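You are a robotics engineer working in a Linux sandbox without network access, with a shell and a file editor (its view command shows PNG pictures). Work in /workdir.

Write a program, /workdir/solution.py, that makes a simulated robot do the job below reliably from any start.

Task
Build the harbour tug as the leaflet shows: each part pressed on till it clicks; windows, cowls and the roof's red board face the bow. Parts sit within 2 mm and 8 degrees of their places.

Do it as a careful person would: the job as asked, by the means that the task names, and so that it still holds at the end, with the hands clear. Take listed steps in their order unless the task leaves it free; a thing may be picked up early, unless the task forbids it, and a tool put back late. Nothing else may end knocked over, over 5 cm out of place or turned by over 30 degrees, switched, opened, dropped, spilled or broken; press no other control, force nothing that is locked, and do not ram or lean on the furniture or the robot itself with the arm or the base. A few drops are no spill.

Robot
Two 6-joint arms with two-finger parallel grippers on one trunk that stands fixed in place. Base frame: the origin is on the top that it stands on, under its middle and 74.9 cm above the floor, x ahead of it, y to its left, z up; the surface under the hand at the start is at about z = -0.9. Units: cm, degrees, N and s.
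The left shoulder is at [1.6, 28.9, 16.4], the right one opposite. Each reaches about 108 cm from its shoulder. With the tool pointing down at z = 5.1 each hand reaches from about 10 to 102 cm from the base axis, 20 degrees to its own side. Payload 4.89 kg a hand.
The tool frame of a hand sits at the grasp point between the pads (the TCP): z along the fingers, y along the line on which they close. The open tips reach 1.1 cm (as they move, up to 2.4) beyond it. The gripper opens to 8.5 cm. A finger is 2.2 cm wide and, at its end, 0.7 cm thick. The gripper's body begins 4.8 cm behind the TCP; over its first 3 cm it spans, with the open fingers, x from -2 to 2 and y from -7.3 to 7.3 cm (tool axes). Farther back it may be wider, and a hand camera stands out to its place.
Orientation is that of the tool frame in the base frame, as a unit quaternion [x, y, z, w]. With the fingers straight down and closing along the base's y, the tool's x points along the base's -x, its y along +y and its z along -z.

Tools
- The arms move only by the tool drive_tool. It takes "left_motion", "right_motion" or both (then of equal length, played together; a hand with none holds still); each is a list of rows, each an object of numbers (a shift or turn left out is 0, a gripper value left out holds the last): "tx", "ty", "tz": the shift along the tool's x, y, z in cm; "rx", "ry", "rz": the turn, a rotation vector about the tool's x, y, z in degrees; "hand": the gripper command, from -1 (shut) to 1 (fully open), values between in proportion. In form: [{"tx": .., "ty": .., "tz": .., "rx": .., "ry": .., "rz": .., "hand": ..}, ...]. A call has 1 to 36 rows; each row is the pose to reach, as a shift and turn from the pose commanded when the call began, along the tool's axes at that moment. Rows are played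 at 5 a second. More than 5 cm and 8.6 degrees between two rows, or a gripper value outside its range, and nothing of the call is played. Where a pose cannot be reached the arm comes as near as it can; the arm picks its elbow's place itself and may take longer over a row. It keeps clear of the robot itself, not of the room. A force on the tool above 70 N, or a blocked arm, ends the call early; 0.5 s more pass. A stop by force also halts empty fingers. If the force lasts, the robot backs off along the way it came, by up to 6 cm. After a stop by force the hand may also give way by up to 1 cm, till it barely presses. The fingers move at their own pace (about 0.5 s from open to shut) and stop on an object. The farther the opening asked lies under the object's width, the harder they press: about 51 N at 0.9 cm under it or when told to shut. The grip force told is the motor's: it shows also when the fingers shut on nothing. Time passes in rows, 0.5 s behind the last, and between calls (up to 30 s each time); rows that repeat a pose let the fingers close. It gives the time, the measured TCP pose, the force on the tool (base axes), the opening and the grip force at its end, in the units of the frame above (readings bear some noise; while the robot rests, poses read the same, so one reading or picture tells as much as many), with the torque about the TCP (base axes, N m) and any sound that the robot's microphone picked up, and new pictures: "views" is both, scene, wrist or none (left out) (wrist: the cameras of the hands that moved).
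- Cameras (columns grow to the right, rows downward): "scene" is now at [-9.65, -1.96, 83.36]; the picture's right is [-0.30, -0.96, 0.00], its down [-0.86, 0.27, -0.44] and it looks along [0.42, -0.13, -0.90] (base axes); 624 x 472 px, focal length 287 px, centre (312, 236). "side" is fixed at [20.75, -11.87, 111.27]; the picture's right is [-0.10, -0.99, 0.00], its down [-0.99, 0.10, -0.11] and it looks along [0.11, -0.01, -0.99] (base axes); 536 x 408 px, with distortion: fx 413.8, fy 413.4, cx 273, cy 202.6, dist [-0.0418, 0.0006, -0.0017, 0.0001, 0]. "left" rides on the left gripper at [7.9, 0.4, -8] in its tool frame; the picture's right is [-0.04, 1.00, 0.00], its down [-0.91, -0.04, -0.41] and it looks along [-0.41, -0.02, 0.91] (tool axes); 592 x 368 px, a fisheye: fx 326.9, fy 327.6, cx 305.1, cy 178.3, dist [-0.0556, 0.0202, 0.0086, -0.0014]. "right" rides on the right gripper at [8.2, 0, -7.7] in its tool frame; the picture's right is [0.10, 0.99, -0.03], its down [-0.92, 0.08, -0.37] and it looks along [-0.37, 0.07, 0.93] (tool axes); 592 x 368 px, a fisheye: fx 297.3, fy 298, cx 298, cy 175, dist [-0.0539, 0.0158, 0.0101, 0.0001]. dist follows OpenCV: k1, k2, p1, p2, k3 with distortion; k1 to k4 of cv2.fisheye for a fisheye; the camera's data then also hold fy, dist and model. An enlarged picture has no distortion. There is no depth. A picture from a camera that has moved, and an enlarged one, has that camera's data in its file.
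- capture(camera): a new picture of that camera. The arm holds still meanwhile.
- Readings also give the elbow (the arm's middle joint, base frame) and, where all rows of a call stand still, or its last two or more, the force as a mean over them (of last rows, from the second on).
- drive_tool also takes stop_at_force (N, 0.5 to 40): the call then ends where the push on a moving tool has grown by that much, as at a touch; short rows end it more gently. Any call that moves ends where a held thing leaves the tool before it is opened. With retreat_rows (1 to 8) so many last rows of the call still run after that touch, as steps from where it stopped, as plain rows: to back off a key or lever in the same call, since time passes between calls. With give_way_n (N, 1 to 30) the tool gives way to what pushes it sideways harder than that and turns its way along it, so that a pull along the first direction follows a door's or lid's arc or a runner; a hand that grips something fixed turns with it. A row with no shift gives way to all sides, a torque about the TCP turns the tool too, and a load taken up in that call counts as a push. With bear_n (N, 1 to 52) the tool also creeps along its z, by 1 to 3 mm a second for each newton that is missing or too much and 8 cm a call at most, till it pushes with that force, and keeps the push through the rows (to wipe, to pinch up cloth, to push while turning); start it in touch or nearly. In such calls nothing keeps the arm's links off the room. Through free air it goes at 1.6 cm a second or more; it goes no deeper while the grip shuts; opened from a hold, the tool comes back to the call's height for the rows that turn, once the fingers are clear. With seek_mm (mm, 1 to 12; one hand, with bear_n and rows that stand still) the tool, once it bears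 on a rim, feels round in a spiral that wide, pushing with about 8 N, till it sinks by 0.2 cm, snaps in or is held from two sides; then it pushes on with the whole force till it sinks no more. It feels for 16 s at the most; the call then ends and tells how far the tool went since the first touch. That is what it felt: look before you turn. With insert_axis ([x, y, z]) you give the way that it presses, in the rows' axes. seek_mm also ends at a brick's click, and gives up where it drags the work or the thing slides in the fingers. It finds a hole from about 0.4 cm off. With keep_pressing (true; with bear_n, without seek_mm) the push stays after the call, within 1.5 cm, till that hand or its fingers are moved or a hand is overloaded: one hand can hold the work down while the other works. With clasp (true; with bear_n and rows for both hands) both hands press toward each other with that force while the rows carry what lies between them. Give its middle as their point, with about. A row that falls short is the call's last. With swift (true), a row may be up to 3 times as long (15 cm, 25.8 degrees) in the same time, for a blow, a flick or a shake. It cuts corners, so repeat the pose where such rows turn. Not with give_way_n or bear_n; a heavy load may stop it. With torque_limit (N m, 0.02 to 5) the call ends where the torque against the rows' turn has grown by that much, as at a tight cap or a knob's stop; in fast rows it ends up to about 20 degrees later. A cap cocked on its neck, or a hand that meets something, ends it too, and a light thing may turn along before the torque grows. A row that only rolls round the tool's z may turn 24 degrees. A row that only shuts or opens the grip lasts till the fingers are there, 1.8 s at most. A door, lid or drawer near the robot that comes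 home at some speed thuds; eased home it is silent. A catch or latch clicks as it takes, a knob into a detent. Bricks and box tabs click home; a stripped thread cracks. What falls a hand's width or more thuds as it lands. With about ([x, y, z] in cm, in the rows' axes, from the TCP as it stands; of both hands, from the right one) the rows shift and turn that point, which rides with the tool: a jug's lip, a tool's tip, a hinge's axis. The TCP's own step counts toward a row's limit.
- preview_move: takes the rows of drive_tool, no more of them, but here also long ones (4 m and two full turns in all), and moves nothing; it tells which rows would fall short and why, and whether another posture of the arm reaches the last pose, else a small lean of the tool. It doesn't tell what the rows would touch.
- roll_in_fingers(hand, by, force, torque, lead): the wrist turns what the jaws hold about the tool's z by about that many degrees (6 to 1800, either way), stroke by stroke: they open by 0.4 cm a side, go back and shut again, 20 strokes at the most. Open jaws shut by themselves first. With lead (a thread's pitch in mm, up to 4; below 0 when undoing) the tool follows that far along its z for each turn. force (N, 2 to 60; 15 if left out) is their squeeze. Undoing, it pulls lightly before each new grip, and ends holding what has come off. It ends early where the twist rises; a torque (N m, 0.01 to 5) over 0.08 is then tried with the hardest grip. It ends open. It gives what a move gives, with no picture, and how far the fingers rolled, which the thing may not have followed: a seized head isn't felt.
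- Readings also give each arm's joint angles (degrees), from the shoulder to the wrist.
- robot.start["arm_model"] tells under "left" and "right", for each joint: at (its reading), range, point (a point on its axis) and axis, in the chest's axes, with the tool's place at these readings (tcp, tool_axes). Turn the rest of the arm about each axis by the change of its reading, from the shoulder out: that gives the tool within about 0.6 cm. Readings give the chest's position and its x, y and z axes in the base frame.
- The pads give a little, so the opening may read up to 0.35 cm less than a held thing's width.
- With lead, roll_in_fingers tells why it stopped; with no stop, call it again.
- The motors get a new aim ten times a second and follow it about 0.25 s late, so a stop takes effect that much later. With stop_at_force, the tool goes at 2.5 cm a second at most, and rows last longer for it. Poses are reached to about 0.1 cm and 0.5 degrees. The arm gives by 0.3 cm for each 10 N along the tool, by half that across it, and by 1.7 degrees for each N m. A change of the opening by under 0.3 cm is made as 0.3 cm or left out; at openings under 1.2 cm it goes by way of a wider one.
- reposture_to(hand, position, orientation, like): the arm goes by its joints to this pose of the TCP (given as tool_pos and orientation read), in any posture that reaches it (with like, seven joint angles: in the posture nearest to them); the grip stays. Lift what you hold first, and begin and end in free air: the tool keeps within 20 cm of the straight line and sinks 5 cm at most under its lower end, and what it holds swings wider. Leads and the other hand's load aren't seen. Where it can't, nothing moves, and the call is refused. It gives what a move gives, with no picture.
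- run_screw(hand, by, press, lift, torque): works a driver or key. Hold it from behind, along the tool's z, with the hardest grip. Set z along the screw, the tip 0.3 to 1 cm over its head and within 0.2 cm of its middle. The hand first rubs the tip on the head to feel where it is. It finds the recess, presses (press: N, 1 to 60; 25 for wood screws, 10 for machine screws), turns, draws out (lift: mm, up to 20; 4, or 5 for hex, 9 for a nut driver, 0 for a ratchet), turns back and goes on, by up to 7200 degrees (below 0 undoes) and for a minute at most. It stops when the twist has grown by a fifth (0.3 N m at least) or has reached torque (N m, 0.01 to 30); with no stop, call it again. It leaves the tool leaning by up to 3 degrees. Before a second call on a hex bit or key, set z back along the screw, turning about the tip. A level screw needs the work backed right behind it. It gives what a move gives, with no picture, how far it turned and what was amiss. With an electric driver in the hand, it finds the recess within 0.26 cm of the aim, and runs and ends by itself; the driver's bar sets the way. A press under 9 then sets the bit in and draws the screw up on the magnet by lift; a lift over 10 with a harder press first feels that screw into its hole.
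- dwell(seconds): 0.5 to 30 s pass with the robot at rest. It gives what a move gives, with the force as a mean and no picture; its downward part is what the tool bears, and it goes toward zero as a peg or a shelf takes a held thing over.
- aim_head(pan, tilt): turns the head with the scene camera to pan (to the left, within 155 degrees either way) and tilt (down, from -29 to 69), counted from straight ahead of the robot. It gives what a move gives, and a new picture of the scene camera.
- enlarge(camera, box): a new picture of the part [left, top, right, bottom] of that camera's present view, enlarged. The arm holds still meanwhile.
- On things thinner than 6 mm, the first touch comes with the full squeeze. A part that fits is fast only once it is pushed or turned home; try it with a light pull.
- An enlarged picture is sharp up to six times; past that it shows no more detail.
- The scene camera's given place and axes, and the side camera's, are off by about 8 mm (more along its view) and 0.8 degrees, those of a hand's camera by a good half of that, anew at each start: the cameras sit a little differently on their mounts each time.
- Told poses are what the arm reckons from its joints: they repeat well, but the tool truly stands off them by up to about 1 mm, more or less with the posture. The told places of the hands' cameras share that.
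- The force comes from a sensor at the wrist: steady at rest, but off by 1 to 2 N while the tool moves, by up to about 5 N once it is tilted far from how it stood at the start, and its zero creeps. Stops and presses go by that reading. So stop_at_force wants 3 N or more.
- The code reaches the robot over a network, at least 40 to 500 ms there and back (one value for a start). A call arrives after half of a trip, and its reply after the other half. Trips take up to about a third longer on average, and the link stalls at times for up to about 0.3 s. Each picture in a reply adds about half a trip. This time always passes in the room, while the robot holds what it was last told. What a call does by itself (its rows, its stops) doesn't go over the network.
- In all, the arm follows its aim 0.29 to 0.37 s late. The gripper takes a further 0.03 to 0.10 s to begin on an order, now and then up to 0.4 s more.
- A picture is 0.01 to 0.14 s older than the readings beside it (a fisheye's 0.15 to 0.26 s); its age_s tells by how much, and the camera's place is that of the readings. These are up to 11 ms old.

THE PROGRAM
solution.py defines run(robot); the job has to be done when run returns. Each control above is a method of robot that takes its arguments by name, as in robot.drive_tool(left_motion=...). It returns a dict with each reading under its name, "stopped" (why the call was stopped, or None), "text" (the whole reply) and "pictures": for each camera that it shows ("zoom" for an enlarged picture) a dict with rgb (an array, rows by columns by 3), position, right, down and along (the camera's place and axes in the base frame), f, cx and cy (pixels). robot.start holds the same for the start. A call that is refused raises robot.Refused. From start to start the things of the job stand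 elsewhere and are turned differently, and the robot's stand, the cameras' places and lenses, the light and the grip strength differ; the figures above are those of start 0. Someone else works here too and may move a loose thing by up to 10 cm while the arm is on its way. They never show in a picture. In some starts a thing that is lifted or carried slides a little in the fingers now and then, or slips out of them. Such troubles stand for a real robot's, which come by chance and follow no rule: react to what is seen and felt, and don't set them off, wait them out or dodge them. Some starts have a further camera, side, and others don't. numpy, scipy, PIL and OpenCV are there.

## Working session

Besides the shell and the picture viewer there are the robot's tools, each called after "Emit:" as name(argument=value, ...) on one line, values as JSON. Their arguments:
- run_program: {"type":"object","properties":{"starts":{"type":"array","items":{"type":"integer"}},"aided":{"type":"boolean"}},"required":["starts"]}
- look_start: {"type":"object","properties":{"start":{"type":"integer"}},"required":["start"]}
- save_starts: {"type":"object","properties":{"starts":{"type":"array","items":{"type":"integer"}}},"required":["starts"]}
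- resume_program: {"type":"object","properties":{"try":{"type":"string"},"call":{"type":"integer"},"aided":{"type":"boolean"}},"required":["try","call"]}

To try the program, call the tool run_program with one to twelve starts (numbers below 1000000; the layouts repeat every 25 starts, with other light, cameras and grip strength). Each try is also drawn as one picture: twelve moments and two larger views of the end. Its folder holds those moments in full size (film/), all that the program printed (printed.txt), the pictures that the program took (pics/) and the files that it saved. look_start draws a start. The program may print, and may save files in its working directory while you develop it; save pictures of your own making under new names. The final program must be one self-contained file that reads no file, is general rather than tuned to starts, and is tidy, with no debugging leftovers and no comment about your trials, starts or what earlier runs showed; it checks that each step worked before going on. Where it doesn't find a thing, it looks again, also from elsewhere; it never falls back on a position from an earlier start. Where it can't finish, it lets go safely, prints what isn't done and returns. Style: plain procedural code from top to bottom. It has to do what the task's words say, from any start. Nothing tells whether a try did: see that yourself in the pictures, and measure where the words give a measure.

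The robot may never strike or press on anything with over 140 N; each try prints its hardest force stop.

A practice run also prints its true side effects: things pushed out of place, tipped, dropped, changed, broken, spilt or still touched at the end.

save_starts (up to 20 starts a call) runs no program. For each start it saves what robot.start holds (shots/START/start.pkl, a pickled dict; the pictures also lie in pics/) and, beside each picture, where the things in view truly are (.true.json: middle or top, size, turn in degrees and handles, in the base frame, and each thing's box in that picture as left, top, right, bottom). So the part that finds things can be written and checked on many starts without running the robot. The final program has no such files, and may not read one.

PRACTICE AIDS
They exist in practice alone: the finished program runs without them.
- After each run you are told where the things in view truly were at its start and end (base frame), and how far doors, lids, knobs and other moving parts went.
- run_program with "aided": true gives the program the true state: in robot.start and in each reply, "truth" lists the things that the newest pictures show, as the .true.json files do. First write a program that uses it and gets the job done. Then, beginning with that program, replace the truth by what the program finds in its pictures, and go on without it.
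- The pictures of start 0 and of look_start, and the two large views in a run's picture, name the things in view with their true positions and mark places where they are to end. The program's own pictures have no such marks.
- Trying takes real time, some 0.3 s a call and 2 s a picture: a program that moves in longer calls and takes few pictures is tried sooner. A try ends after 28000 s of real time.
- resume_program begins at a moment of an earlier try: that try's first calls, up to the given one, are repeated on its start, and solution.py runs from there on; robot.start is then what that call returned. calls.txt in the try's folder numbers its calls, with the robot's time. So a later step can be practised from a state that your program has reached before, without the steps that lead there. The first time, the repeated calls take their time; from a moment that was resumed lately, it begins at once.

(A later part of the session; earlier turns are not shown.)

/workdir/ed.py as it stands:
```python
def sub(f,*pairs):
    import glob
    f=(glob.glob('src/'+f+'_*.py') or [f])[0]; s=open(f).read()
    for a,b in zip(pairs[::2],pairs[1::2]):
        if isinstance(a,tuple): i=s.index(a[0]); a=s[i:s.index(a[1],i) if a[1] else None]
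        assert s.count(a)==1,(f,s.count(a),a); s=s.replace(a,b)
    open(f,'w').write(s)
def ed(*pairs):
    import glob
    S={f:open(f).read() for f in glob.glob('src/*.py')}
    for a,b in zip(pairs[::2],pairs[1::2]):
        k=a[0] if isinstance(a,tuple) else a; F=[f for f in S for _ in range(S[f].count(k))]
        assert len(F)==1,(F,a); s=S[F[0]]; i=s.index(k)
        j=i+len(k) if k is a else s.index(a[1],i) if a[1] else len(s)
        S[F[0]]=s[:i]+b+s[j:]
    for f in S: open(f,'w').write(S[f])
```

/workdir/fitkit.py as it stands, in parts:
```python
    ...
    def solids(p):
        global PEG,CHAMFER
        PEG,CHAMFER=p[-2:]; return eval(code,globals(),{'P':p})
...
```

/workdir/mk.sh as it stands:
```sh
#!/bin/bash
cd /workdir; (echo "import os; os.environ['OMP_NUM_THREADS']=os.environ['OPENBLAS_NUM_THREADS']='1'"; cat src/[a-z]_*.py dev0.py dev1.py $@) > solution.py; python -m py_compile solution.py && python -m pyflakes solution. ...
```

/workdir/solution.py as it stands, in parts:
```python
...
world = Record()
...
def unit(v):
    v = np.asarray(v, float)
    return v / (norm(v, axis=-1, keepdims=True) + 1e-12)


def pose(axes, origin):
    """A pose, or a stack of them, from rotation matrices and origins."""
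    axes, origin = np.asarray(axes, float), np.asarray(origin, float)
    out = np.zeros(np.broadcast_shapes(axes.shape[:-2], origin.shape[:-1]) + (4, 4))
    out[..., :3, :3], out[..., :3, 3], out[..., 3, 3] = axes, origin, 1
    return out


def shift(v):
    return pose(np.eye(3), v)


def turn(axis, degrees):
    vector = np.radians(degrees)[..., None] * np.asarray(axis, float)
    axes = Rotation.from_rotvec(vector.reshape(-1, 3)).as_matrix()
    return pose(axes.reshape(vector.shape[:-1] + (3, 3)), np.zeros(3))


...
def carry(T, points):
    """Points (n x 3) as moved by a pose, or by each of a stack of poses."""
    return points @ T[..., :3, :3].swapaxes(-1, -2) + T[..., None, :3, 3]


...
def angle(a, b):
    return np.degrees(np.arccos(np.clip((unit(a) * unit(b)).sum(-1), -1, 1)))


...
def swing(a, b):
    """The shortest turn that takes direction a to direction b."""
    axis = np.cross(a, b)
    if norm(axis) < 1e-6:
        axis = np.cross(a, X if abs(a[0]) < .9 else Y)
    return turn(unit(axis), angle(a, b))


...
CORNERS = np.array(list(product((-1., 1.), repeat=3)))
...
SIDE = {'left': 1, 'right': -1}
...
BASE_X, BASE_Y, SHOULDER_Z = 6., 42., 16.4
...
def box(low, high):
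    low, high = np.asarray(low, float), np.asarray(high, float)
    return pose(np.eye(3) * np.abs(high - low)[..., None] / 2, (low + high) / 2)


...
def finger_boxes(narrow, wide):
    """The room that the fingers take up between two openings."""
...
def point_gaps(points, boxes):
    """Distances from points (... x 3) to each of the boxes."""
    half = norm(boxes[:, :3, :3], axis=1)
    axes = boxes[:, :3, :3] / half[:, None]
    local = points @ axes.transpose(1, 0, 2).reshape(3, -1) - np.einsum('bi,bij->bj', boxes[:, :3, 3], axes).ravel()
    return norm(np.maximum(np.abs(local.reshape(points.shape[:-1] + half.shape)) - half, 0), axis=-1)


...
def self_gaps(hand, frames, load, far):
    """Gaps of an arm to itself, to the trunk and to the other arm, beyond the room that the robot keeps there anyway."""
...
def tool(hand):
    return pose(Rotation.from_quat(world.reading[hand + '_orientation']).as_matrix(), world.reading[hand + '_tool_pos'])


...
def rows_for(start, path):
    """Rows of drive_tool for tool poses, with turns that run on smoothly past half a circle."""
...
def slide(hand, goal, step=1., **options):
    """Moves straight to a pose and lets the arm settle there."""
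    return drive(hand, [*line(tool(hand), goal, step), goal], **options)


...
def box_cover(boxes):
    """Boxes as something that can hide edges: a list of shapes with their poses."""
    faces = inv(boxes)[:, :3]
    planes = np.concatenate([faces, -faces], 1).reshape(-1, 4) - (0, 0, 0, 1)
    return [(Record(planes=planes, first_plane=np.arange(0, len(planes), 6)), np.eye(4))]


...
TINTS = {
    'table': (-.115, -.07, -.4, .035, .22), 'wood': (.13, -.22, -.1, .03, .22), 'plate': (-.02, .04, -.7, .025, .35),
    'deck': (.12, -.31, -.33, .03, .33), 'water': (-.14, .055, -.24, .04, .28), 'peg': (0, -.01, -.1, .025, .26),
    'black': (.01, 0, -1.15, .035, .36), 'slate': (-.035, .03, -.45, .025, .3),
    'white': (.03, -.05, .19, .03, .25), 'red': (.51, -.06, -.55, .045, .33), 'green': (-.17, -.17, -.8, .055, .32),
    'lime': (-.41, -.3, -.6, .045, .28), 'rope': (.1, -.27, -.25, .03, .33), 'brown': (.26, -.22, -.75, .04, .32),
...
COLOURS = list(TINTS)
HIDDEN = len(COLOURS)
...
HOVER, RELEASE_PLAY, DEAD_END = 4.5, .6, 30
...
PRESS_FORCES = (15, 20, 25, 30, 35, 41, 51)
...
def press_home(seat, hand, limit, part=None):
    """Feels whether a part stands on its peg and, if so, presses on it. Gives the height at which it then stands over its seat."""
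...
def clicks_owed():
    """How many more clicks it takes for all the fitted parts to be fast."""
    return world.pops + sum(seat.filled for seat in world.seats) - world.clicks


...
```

View /workdir/pics/a.png

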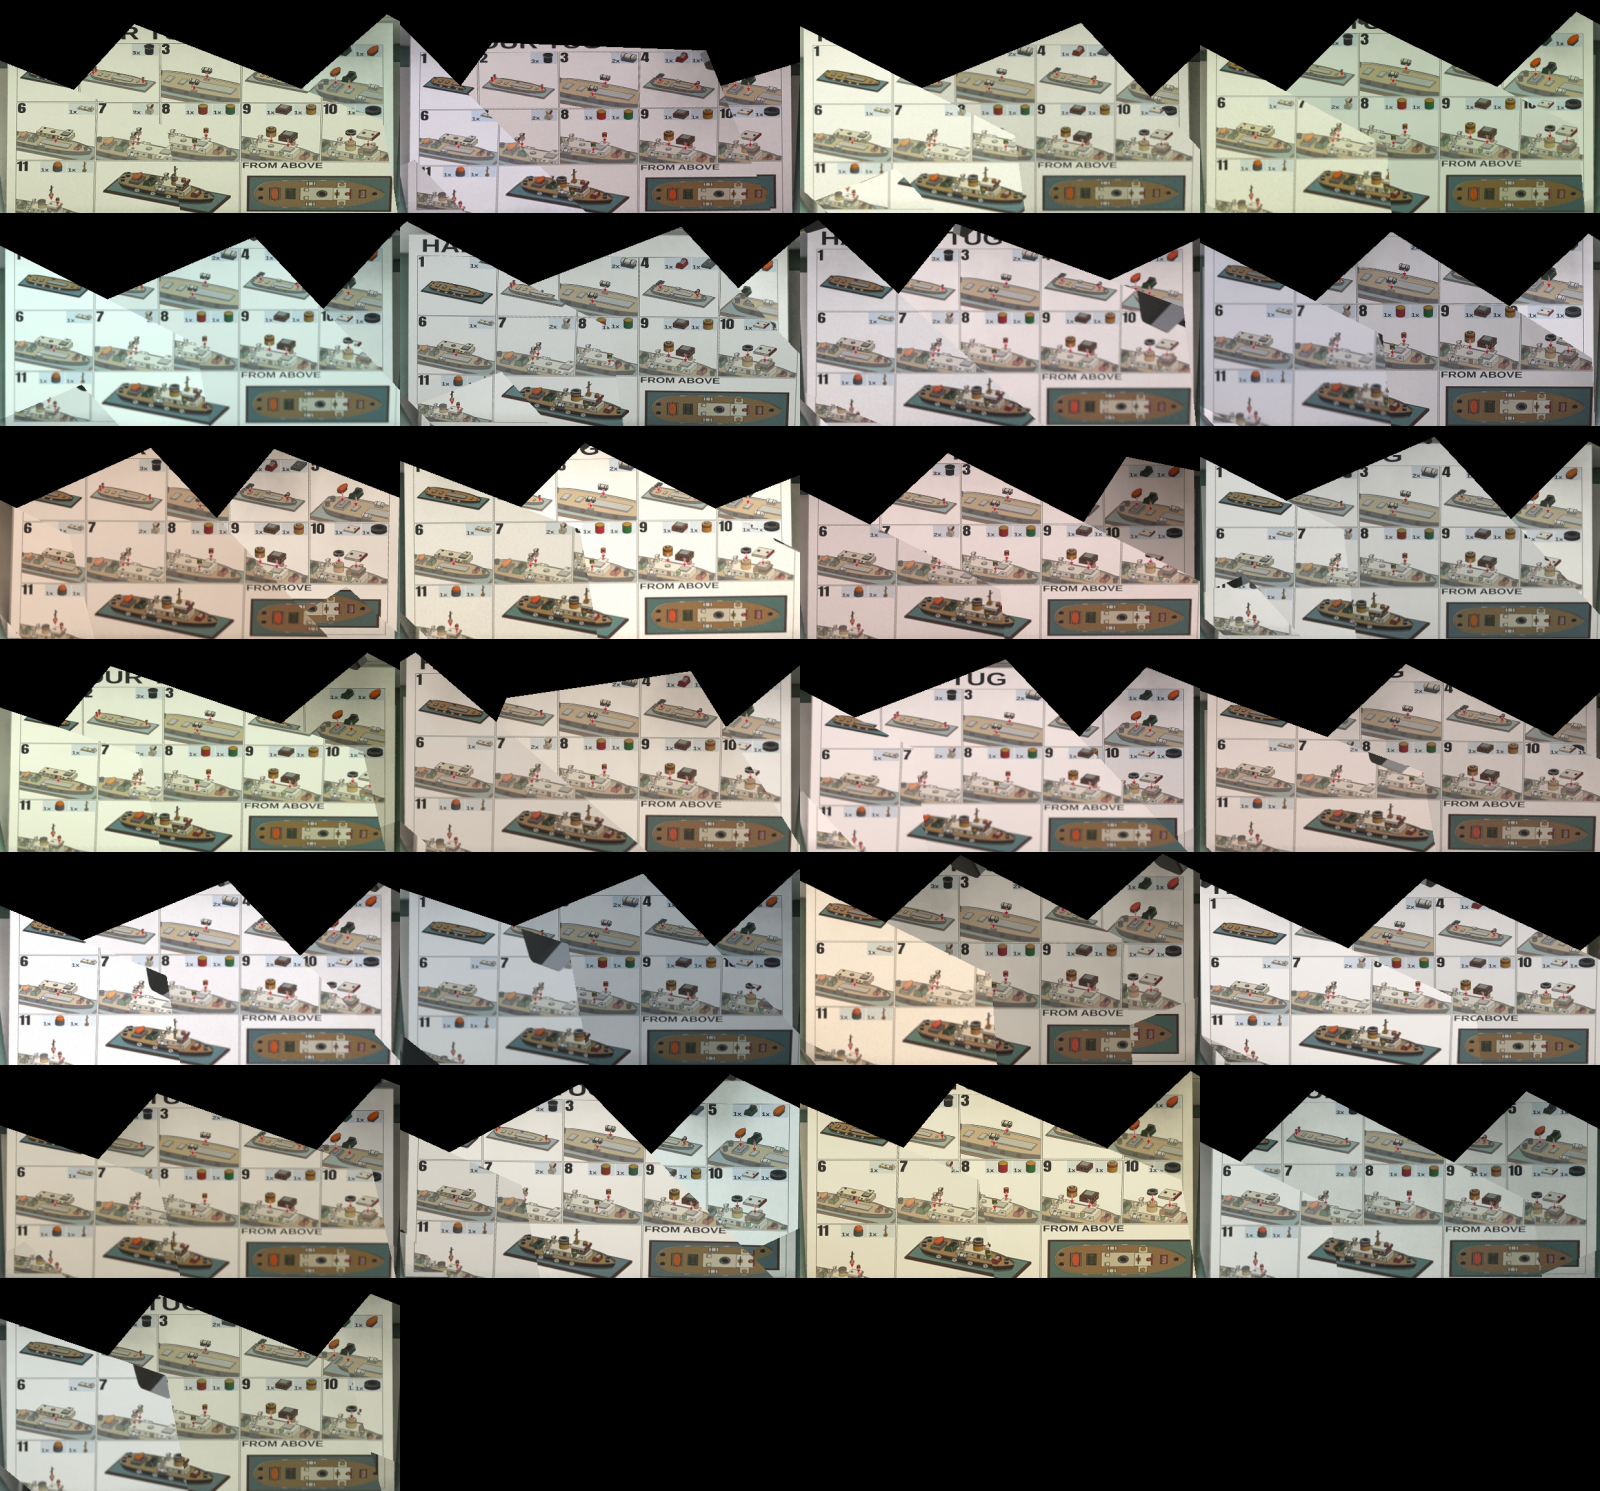

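```bash
cd /workdir && cat src/[a-z]_*.py > /tmp/s.py; python - <<'E'
import ast,re,collections
s=open('/tmp/s.py').read(); t=ast.parse(s)
loads=collections.Counter(n.id for n in ast.walk(t) if isinstance(n,ast.Name) and isinstance(n.ctx,ast.Load))
for n in t.body:
    names=[n.name] if isinstance(n,(ast.FunctionDef,ast.ClassDef)) else [x.id for x in ast.walk(n) if isinstance(x,ast.Name) and isinstance(x.ctx,ast.Store)] if isinstance(n,ast.Assign) else [a.asname or a.name for a in n.names] if isinstance(n,(ast.Import,ast.ImportFrom)) else []
    for x in names:
        if not loads[x]: print('unused',x)
    if isinstance(n,ast.FunctionDef):
        L={x.id for x in ast.walk(n) if isinstance(x,ast.Name) and isinstance(x.ctx,ast.Load)}
        S={x.id for x in ast.walk(n) if isinstance(x,ast.Name) and isinstance(x.ctx,ast.Store)}|{a.arg for a in n.args.args}
        if S-L-{'_'}: print('local',n.name,S-L-{'_'})
A=collections.Counter(n.attr for n in ast.walk(t) if isinstance(n,ast.Attribute) and isinstance(n.ctx,ast.Load))
for n in ast.walk(t):
    if isinstance(n,ast.Attribute) and isinstance(n.ctx,ast.Store) and not A[n.attr]: print('attr',n.attr)
    if isinstance(n,ast.Call) and getattr(n.func,'id','')=='Record':
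        for k in n.keywords:
            if k.arg and not A[k.arg]: print('field',k.arg)
print([n.name for n in t.body if isinstance(n,ast.FunctionDef) and not ast.get_docstring(n)])
for i,l in enumerate(s.split('\n')):
    if len(l)>130: print(i+1,len(l),l)
E
```

```text
unused linear_sum_assignment
local draw_back {'y'}
unused run
field edge_solid
['unit', 'shift', 'turn', 'spot', 'rotation_vector', 'angle', 'block', 'pair', 'cheeks', 'round_peg', 'square_peg', 'round_socket', 'square_socket', 'side_light', 'pixels', 'sample', 'blurred', 'chain', 'tool_at', 'ball_middles', 'box', 'grown', 'hand_boxes', 'near_boxes', 'hull_boxes', 'part_boxes', 'tool', 'joints', 'opening', 'force', 'is_at', 'camera_pose', 'nearer_hand', 'boat_cover', 'tint', 'peg_grey', 'disc', 'robot_mask', 'fit_colours', 'is_on_seat', 'overlap', 'forget', 'seat_poses', 'loose_part', 'place_bench', 'run']
539 140     return np.min([gaps, norm(frames[:, 3, :3, 3] - foot, axis=1) - 17.1, point_gaps(spot(inv(frames[:, 4]), foot), load).min(1) - 10.6], 0)
759 135         if self_gaps(hand, frames, load, 3).min() > 2.5 or 'short' not in world.robot.preview_move(**{hand + '_motion': rows})['text']:
849 134                   pose=told @ world.mount_error[hand], blurs={}, hand=hand, tool=told @ inv(world.mount[hand]), opening=opening(hand),
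974 135         fits.append(fit_edges(world.peg_model, T, [view], (.1, .1, .2, .005, .005, .005), (.25, .12), cover + [(world.body_model, T)]))
1094 143     return np.concatenate([hue / np.sqrt(1 + 2 * np.square(hue).sum(-1, keepdims=True)), np.log(rgb.mean(-1, keepdims=True).clip(0, 1.4))], -1)
1191 139         clutter += [box(MAP_POINTS[row, a] + table * Z, MAP_POINTS[row, b - 1] + (MAP_STEP, 10 * MAP_STEP, table + 4)) for a, b in columns]
1214 131     for corners in carry(np.concatenate([world.room['leaflet'], world.room['clutter'] @ box((-1, -1, -1), (1, 1, -.5))]), CORNERS):
1231 154     view.votes = np.pad(alike * (view.strange + .1 * (expected != HIDDEN)) - (1 - alike) * np.where(expected == HIDDEN, .2, .6), ((0, 0), (1, 1), (1, 1)))
1247 133         known = any(abs(angle(T[2, :3], Z) - angle(U[2, :3], Z)) < 16 if is_round else angle(T[2, :3], U[2, :3]) < 16 for U in poses)
1258 142         model.colour = np.array([COLOURS.index(solids[0][0] if colour == 'hole' else colour) for colour, _ in model.solids])[model.skin_solid]
1644 131             found += [(G @ turn(Z, flip), 0 * cost + width, cost, np.minimum(tips[j] - sv.min(), HOVER) + .7) for flip in (0, 180)]
1724 135         sources = shift(part.middle) @ np.concatenate(turn(Z, [[0], [-20], [20]]) @ np.array(leans)) @ shift(-part.middle) @ sources[0]
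1738 131                 plans.append(Record(hand=hand, source=sources[take[:, k].argmin()], target=targets[target], play=play, slant=slant,
1897 136     world.held = Record(hand=hand, kind=part.kind, pose=shift(off) @ inv(plan.grasp), width=plan.width, depth=plan.depth, source=source)
1944 132     own, fingers = Record(**{**vars(view), 'pose': inv(view.tool) @ view.pose}), box_cover(finger_boxes(view.opening, view.opening))
2048 131     """Feels whether a part stands on its peg and, if so, presses on it. Gives the height at which it then stands over its seat."""
2173 131             if abs(press_home(seat, hand, 0 if world.clicks > clicks else PRESS_FORCES[-1], part)) > .35 or world.clicks <= clicks:
2191 147     vars(world).update(robot=robot, reading=robot.start, clicks=0, pops=0, missing_clicks=0, daring=0, held=None, dropped=None, loose=[], hints=[],
2192 154                        seats=[], rest={}, trail={hand: [] for hand in SIDE}, grey={}, tints=dict(TINTS), scale=.98, hull=shift((32, 0, 4)) @ turn(Z, -90))
2233 155         print('All parts are on, but one that came loose has not clicked home again.' if world.missing_clicks + clicks_owed() > 0 else 'The tug is built.')
```

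```bash
cd /workdir && cat > /tmp/e.py <<'E'
import sys; sys.path.insert(0,'/workdir')
from ed import ed
ed('least_squares, linear_sum_assignment','least_squares',
'''Lengths are in cm, angles in degrees, forces in N. A pose is a 4 x 4 matrix.
''','''The hands' cameras find the hull and the parts by fitting models of them to the pictures. Each part is inspected,
grasped, turned upright if need be, lowered onto its peg by feel, and pressed till it is heard to click.

Lengths are in cm, angles in degrees, forces in N. A pose is a 4 x 4 matrix.
''',
'''def levelled(T, like):
    """A pose with the height and the lean of another."""
    return pose((swing(T[:3, 2], like[:3, 2]) @ T)[:3, :3], (*T[:2, 3], like[2, 3]))


''','',
'''    return turn(unit(axis), angle(a, b))
''','''    return turn(unit(axis), angle(a, b))


def levelled(T, like):
    """A pose with the height and the lean of another."""
    return pose((swing(T[:3, 2], like[:3, 2]) @ T)[:3, :3], (*T[:2, 3], like[2, 3]))
''',
'''def spot(T, point):
''','''def spot(T, point):
    """One point as moved by a pose, or by each of a stack of poses."""
''',
'''        x, y, _ = tool(hand)[:3, 3]
        slide(hand, shift(min(36 - x, 0) * X) @ tool(hand), 3)''','''        slide(hand, shift(min(36 - tool(hand)[0, 3], 0) * X) @ tool(hand), 3)''',
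'''.reshape(-1, 2, 3),
                   edge_solid=edge[:, 12].astype(int))''','.reshape(-1, 2, 3))',
'*faces[j, :3], number)','*faces[j, :3])','edge[:, 6:12]','edge[:, 6:]',
('    foot = np.array([BASE_X',None),'''    foot = np.array([BASE_X, SIDE[hand] * BASE_Y, 4.9])
    gaps = np.minimum(gaps, norm(frames[:, 3, :3, 3] - foot, axis=1) - 17.1)
    return np.minimum(gaps, point_gaps(spot(inv(frames[:, 4]), foot), load).min(1) - 10.6)


''',
'''        rows = rows_for(tool(hand), frames[np.linspace(1, len(frames) - 1, 20).astype(int), 4])
        if self_gaps(hand, frames, load, 3).min() > 2.5 or 'short' not in''','''        rows = rows_for(tool(hand), frames[np.linspace(1, len(frames) - 1, 20).astype(int), 4])
        is_roomy = self_gaps(hand, frames, load, 3).min() > 2.5
        if is_roomy or 'short' not in''',
'''tool=told @ inv(world.mount[hand]), opening=opening(hand),
                  joints=''','''tool=told @ inv(world.mount[hand]),
                  opening=opening(hand), joints=''',
'''(.25, .12), cover + [(world.body_model, T)]))''','''(.25, .12),
                              cover + [(world.body_model, T)]))''',
'''    return np.concatenate([hue / np.sqrt(1 + 2 * np.square(hue).sum(-1, keepdims=True)), np.log(rgb.mean(-1, keepdims=True).clip(0, 1.4))], -1)''',
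'''    brightness = np.log(rgb.mean(-1, keepdims=True).clip(0, 1.4))
    return np.concatenate([hue / np.sqrt(1 + 2 * np.square(hue).sum(-1, keepdims=True)), brightness], -1)''',
'table + 4)) for a, b in columns]','''table + 4))
                    for a, b in columns]''',
'''    for corners in carry(np.concatenate([world.room['leaflet'], world.room['clutter'] @ box((-1, -1, -1), (1, 1, -.5))]), CORNERS):''',
'''    flat_clutter = world.room['clutter'] @ box((-1, -1, -1), (1, 1, -.5))
    for corners in carry(np.concatenate([world.room['leaflet'], flat_clutter]), CORNERS):''',
('    view.votes = np.pad(alike','\n'),'''    votes = alike * (view.strange + .1 * (expected != HIDDEN)) - (1 - alike) * np.where(expected == HIDDEN, .2, .6)
    view.votes = np.pad(votes, ((0, 0), (1, 1), (1, 1)))''',
'< 16 for U in poses)','''< 16
                    for U in poses)''',
('        model.colour = np.array([COLOURS','\n'),'''        colours = [COLOURS.index(solids[0][0] if colour == 'hole' else colour) for colour, _ in model.solids]
        model.colour = np.array(colours)[model.skin_solid]''',
('            found += [(G @ turn(Z, flip)','\n'),'''            depth = np.minimum(tips[j] - sv.min(), HOVER) + .7
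            found += [(G @ turn(Z, flip), np.full(len(G), width), cost, depth) for flip in (0, 180)]''',
('        sources = shift(part.middle) @ np.concatenate(turn','\n'),'''        skews = np.concatenate(turn(Z, [[0], [-20], [20]]) @ np.array(leans))
        sources = shift(part.middle) @ skews @ shift(-part.middle) @ sources[0]''',
'''target=targets[target], play=play, slant=slant,
                                    grasp=grasps.pose[k], width=grasps.width[k], depth=grasps.depth[k],
''','''target=targets[target], play=play,
                                    slant=slant, grasp=grasps.pose[k], width=grasps.width[k], depth=grasps.depth[k],
''',
'''width=plan.width, depth=plan.depth, source=source)''','''width=plan.width,
                        depth=plan.depth, source=source)''',
('    own, fingers = Record','\n'),'''    own = Record(**{**vars(view), 'pose': inv(view.tool) @ view.pose})
    fingers = box_cover(finger_boxes(view.opening, view.opening))''',
'Gives the height at which it then stands over its seat.','Gives its height over the seat after that.',
('            if abs(press_home(seat, hand, 0 if','\n'),'''            height = press_home(seat, hand, 0 if world.clicks > clicks else PRESS_FORCES[-1], part)
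            if abs(height) > .35 or world.clicks <= clicks:''',
('    vars(world).update(robot','    world.mount = '),'''    vars(world).update(robot=robot, reading=robot.start, rest={}, trail={hand: [] for hand in SIDE}, daring=0,
                       held=None, dropped=None, loose=[], hints=[], seats=[], clicks=0, pops=0, missing_clicks=0,
                       grey={}, tints=dict(TINTS), scale=.98, hull=shift((32, 0, 4)) @ turn(Z, -90))
''',
("        print('All parts are on, but",'\n'),'''        if world.missing_clicks + clicks_owed() > 0:
            print('Not finished: all parts are on, but one that came loose has not clicked home again.')
        else:
            print('The tug is built.')''',
'def hull_boxes():\n','def hull_boxes():\n    """Boxes round the bare hull, in its own frame."""\n',
'def peg_grey(views):\n','def peg_grey(views):\n    """The colour in which a camera shows the grey tops of the pegs."""\n',
'def robot_mask(view):\n','def robot_mask(view):\n    """The pixels of a view that the robot itself covers."""\n',
'def fit_colours(model, T, views, slack):\n','def fit_colours(model, T, views, slack):\n    """Moves a model to where it best explains the colours in the views."""\n',
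'def place_bench():\n','def place_bench():\n    """Lays out the room around the hull, with ample space for the things that are not yet mapped."""\n',
'def near_boxes(points, radius, boxes):\n','def near_boxes(points, radius, boxes):\n    """Those of the boxes that may lie within a radius of any of the points."""\n',
'def run(robot):\n','def run(robot):\n    """Builds the tug, and ends with both hands empty and clear of it."""\n')
E
python /tmp/e.py && grep -n "linear_sum\|edge_solid" *.py | grep -v solution | cut -c1-80; ./mk.sh; grep -n "^# ----" solution.py; grep -n -A3 "^# -.* models" solution.py | head
```

```text
fitkit.py:36:            e=faces_and_edges(pts)[2]; idx=np.flatnonzero(m.edge_so
t30.py:15:        e=faces_and_edges(pts)[2]; idx=np.flatnonzero(m.edge_solid==s)
28:# ---------------------------------------------------------------- poses
95:# ---------------------------------------------------------------- the kit
222:# ---------------------------------------------------------------- models
278:# ---------------------------------------------------------------- fitting models to edges
382:# ---------------------------------------------------------------- the arms and what is in their way
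615:# ---------------------------------------------------------------- moving
835:# ---------------------------------------------------------------- looking
911:# ---------------------------------------------------------------- the hull, and the cameras' true places
1080:# ---------------------------------------------------------------- colours, and the bench
1248:# ---------------------------------------------------------------- finding the parts
1612:# ---------------------------------------------------------------- choosing grasps
1846:# ---------------------------------------------------------------- handling the parts
2209:# ---------------------------------------------------------------- the job
222:# ---------------------------------------------------------------- models
223-
224-def faces_and_edges(points):
225-    """A convex solid's triangles with their planes, and its edges with the two triangles that meet there."""
--
278:# ---------------------------------------------------------------- fitting models to edges
279-
280-HALF = 12
281-
```

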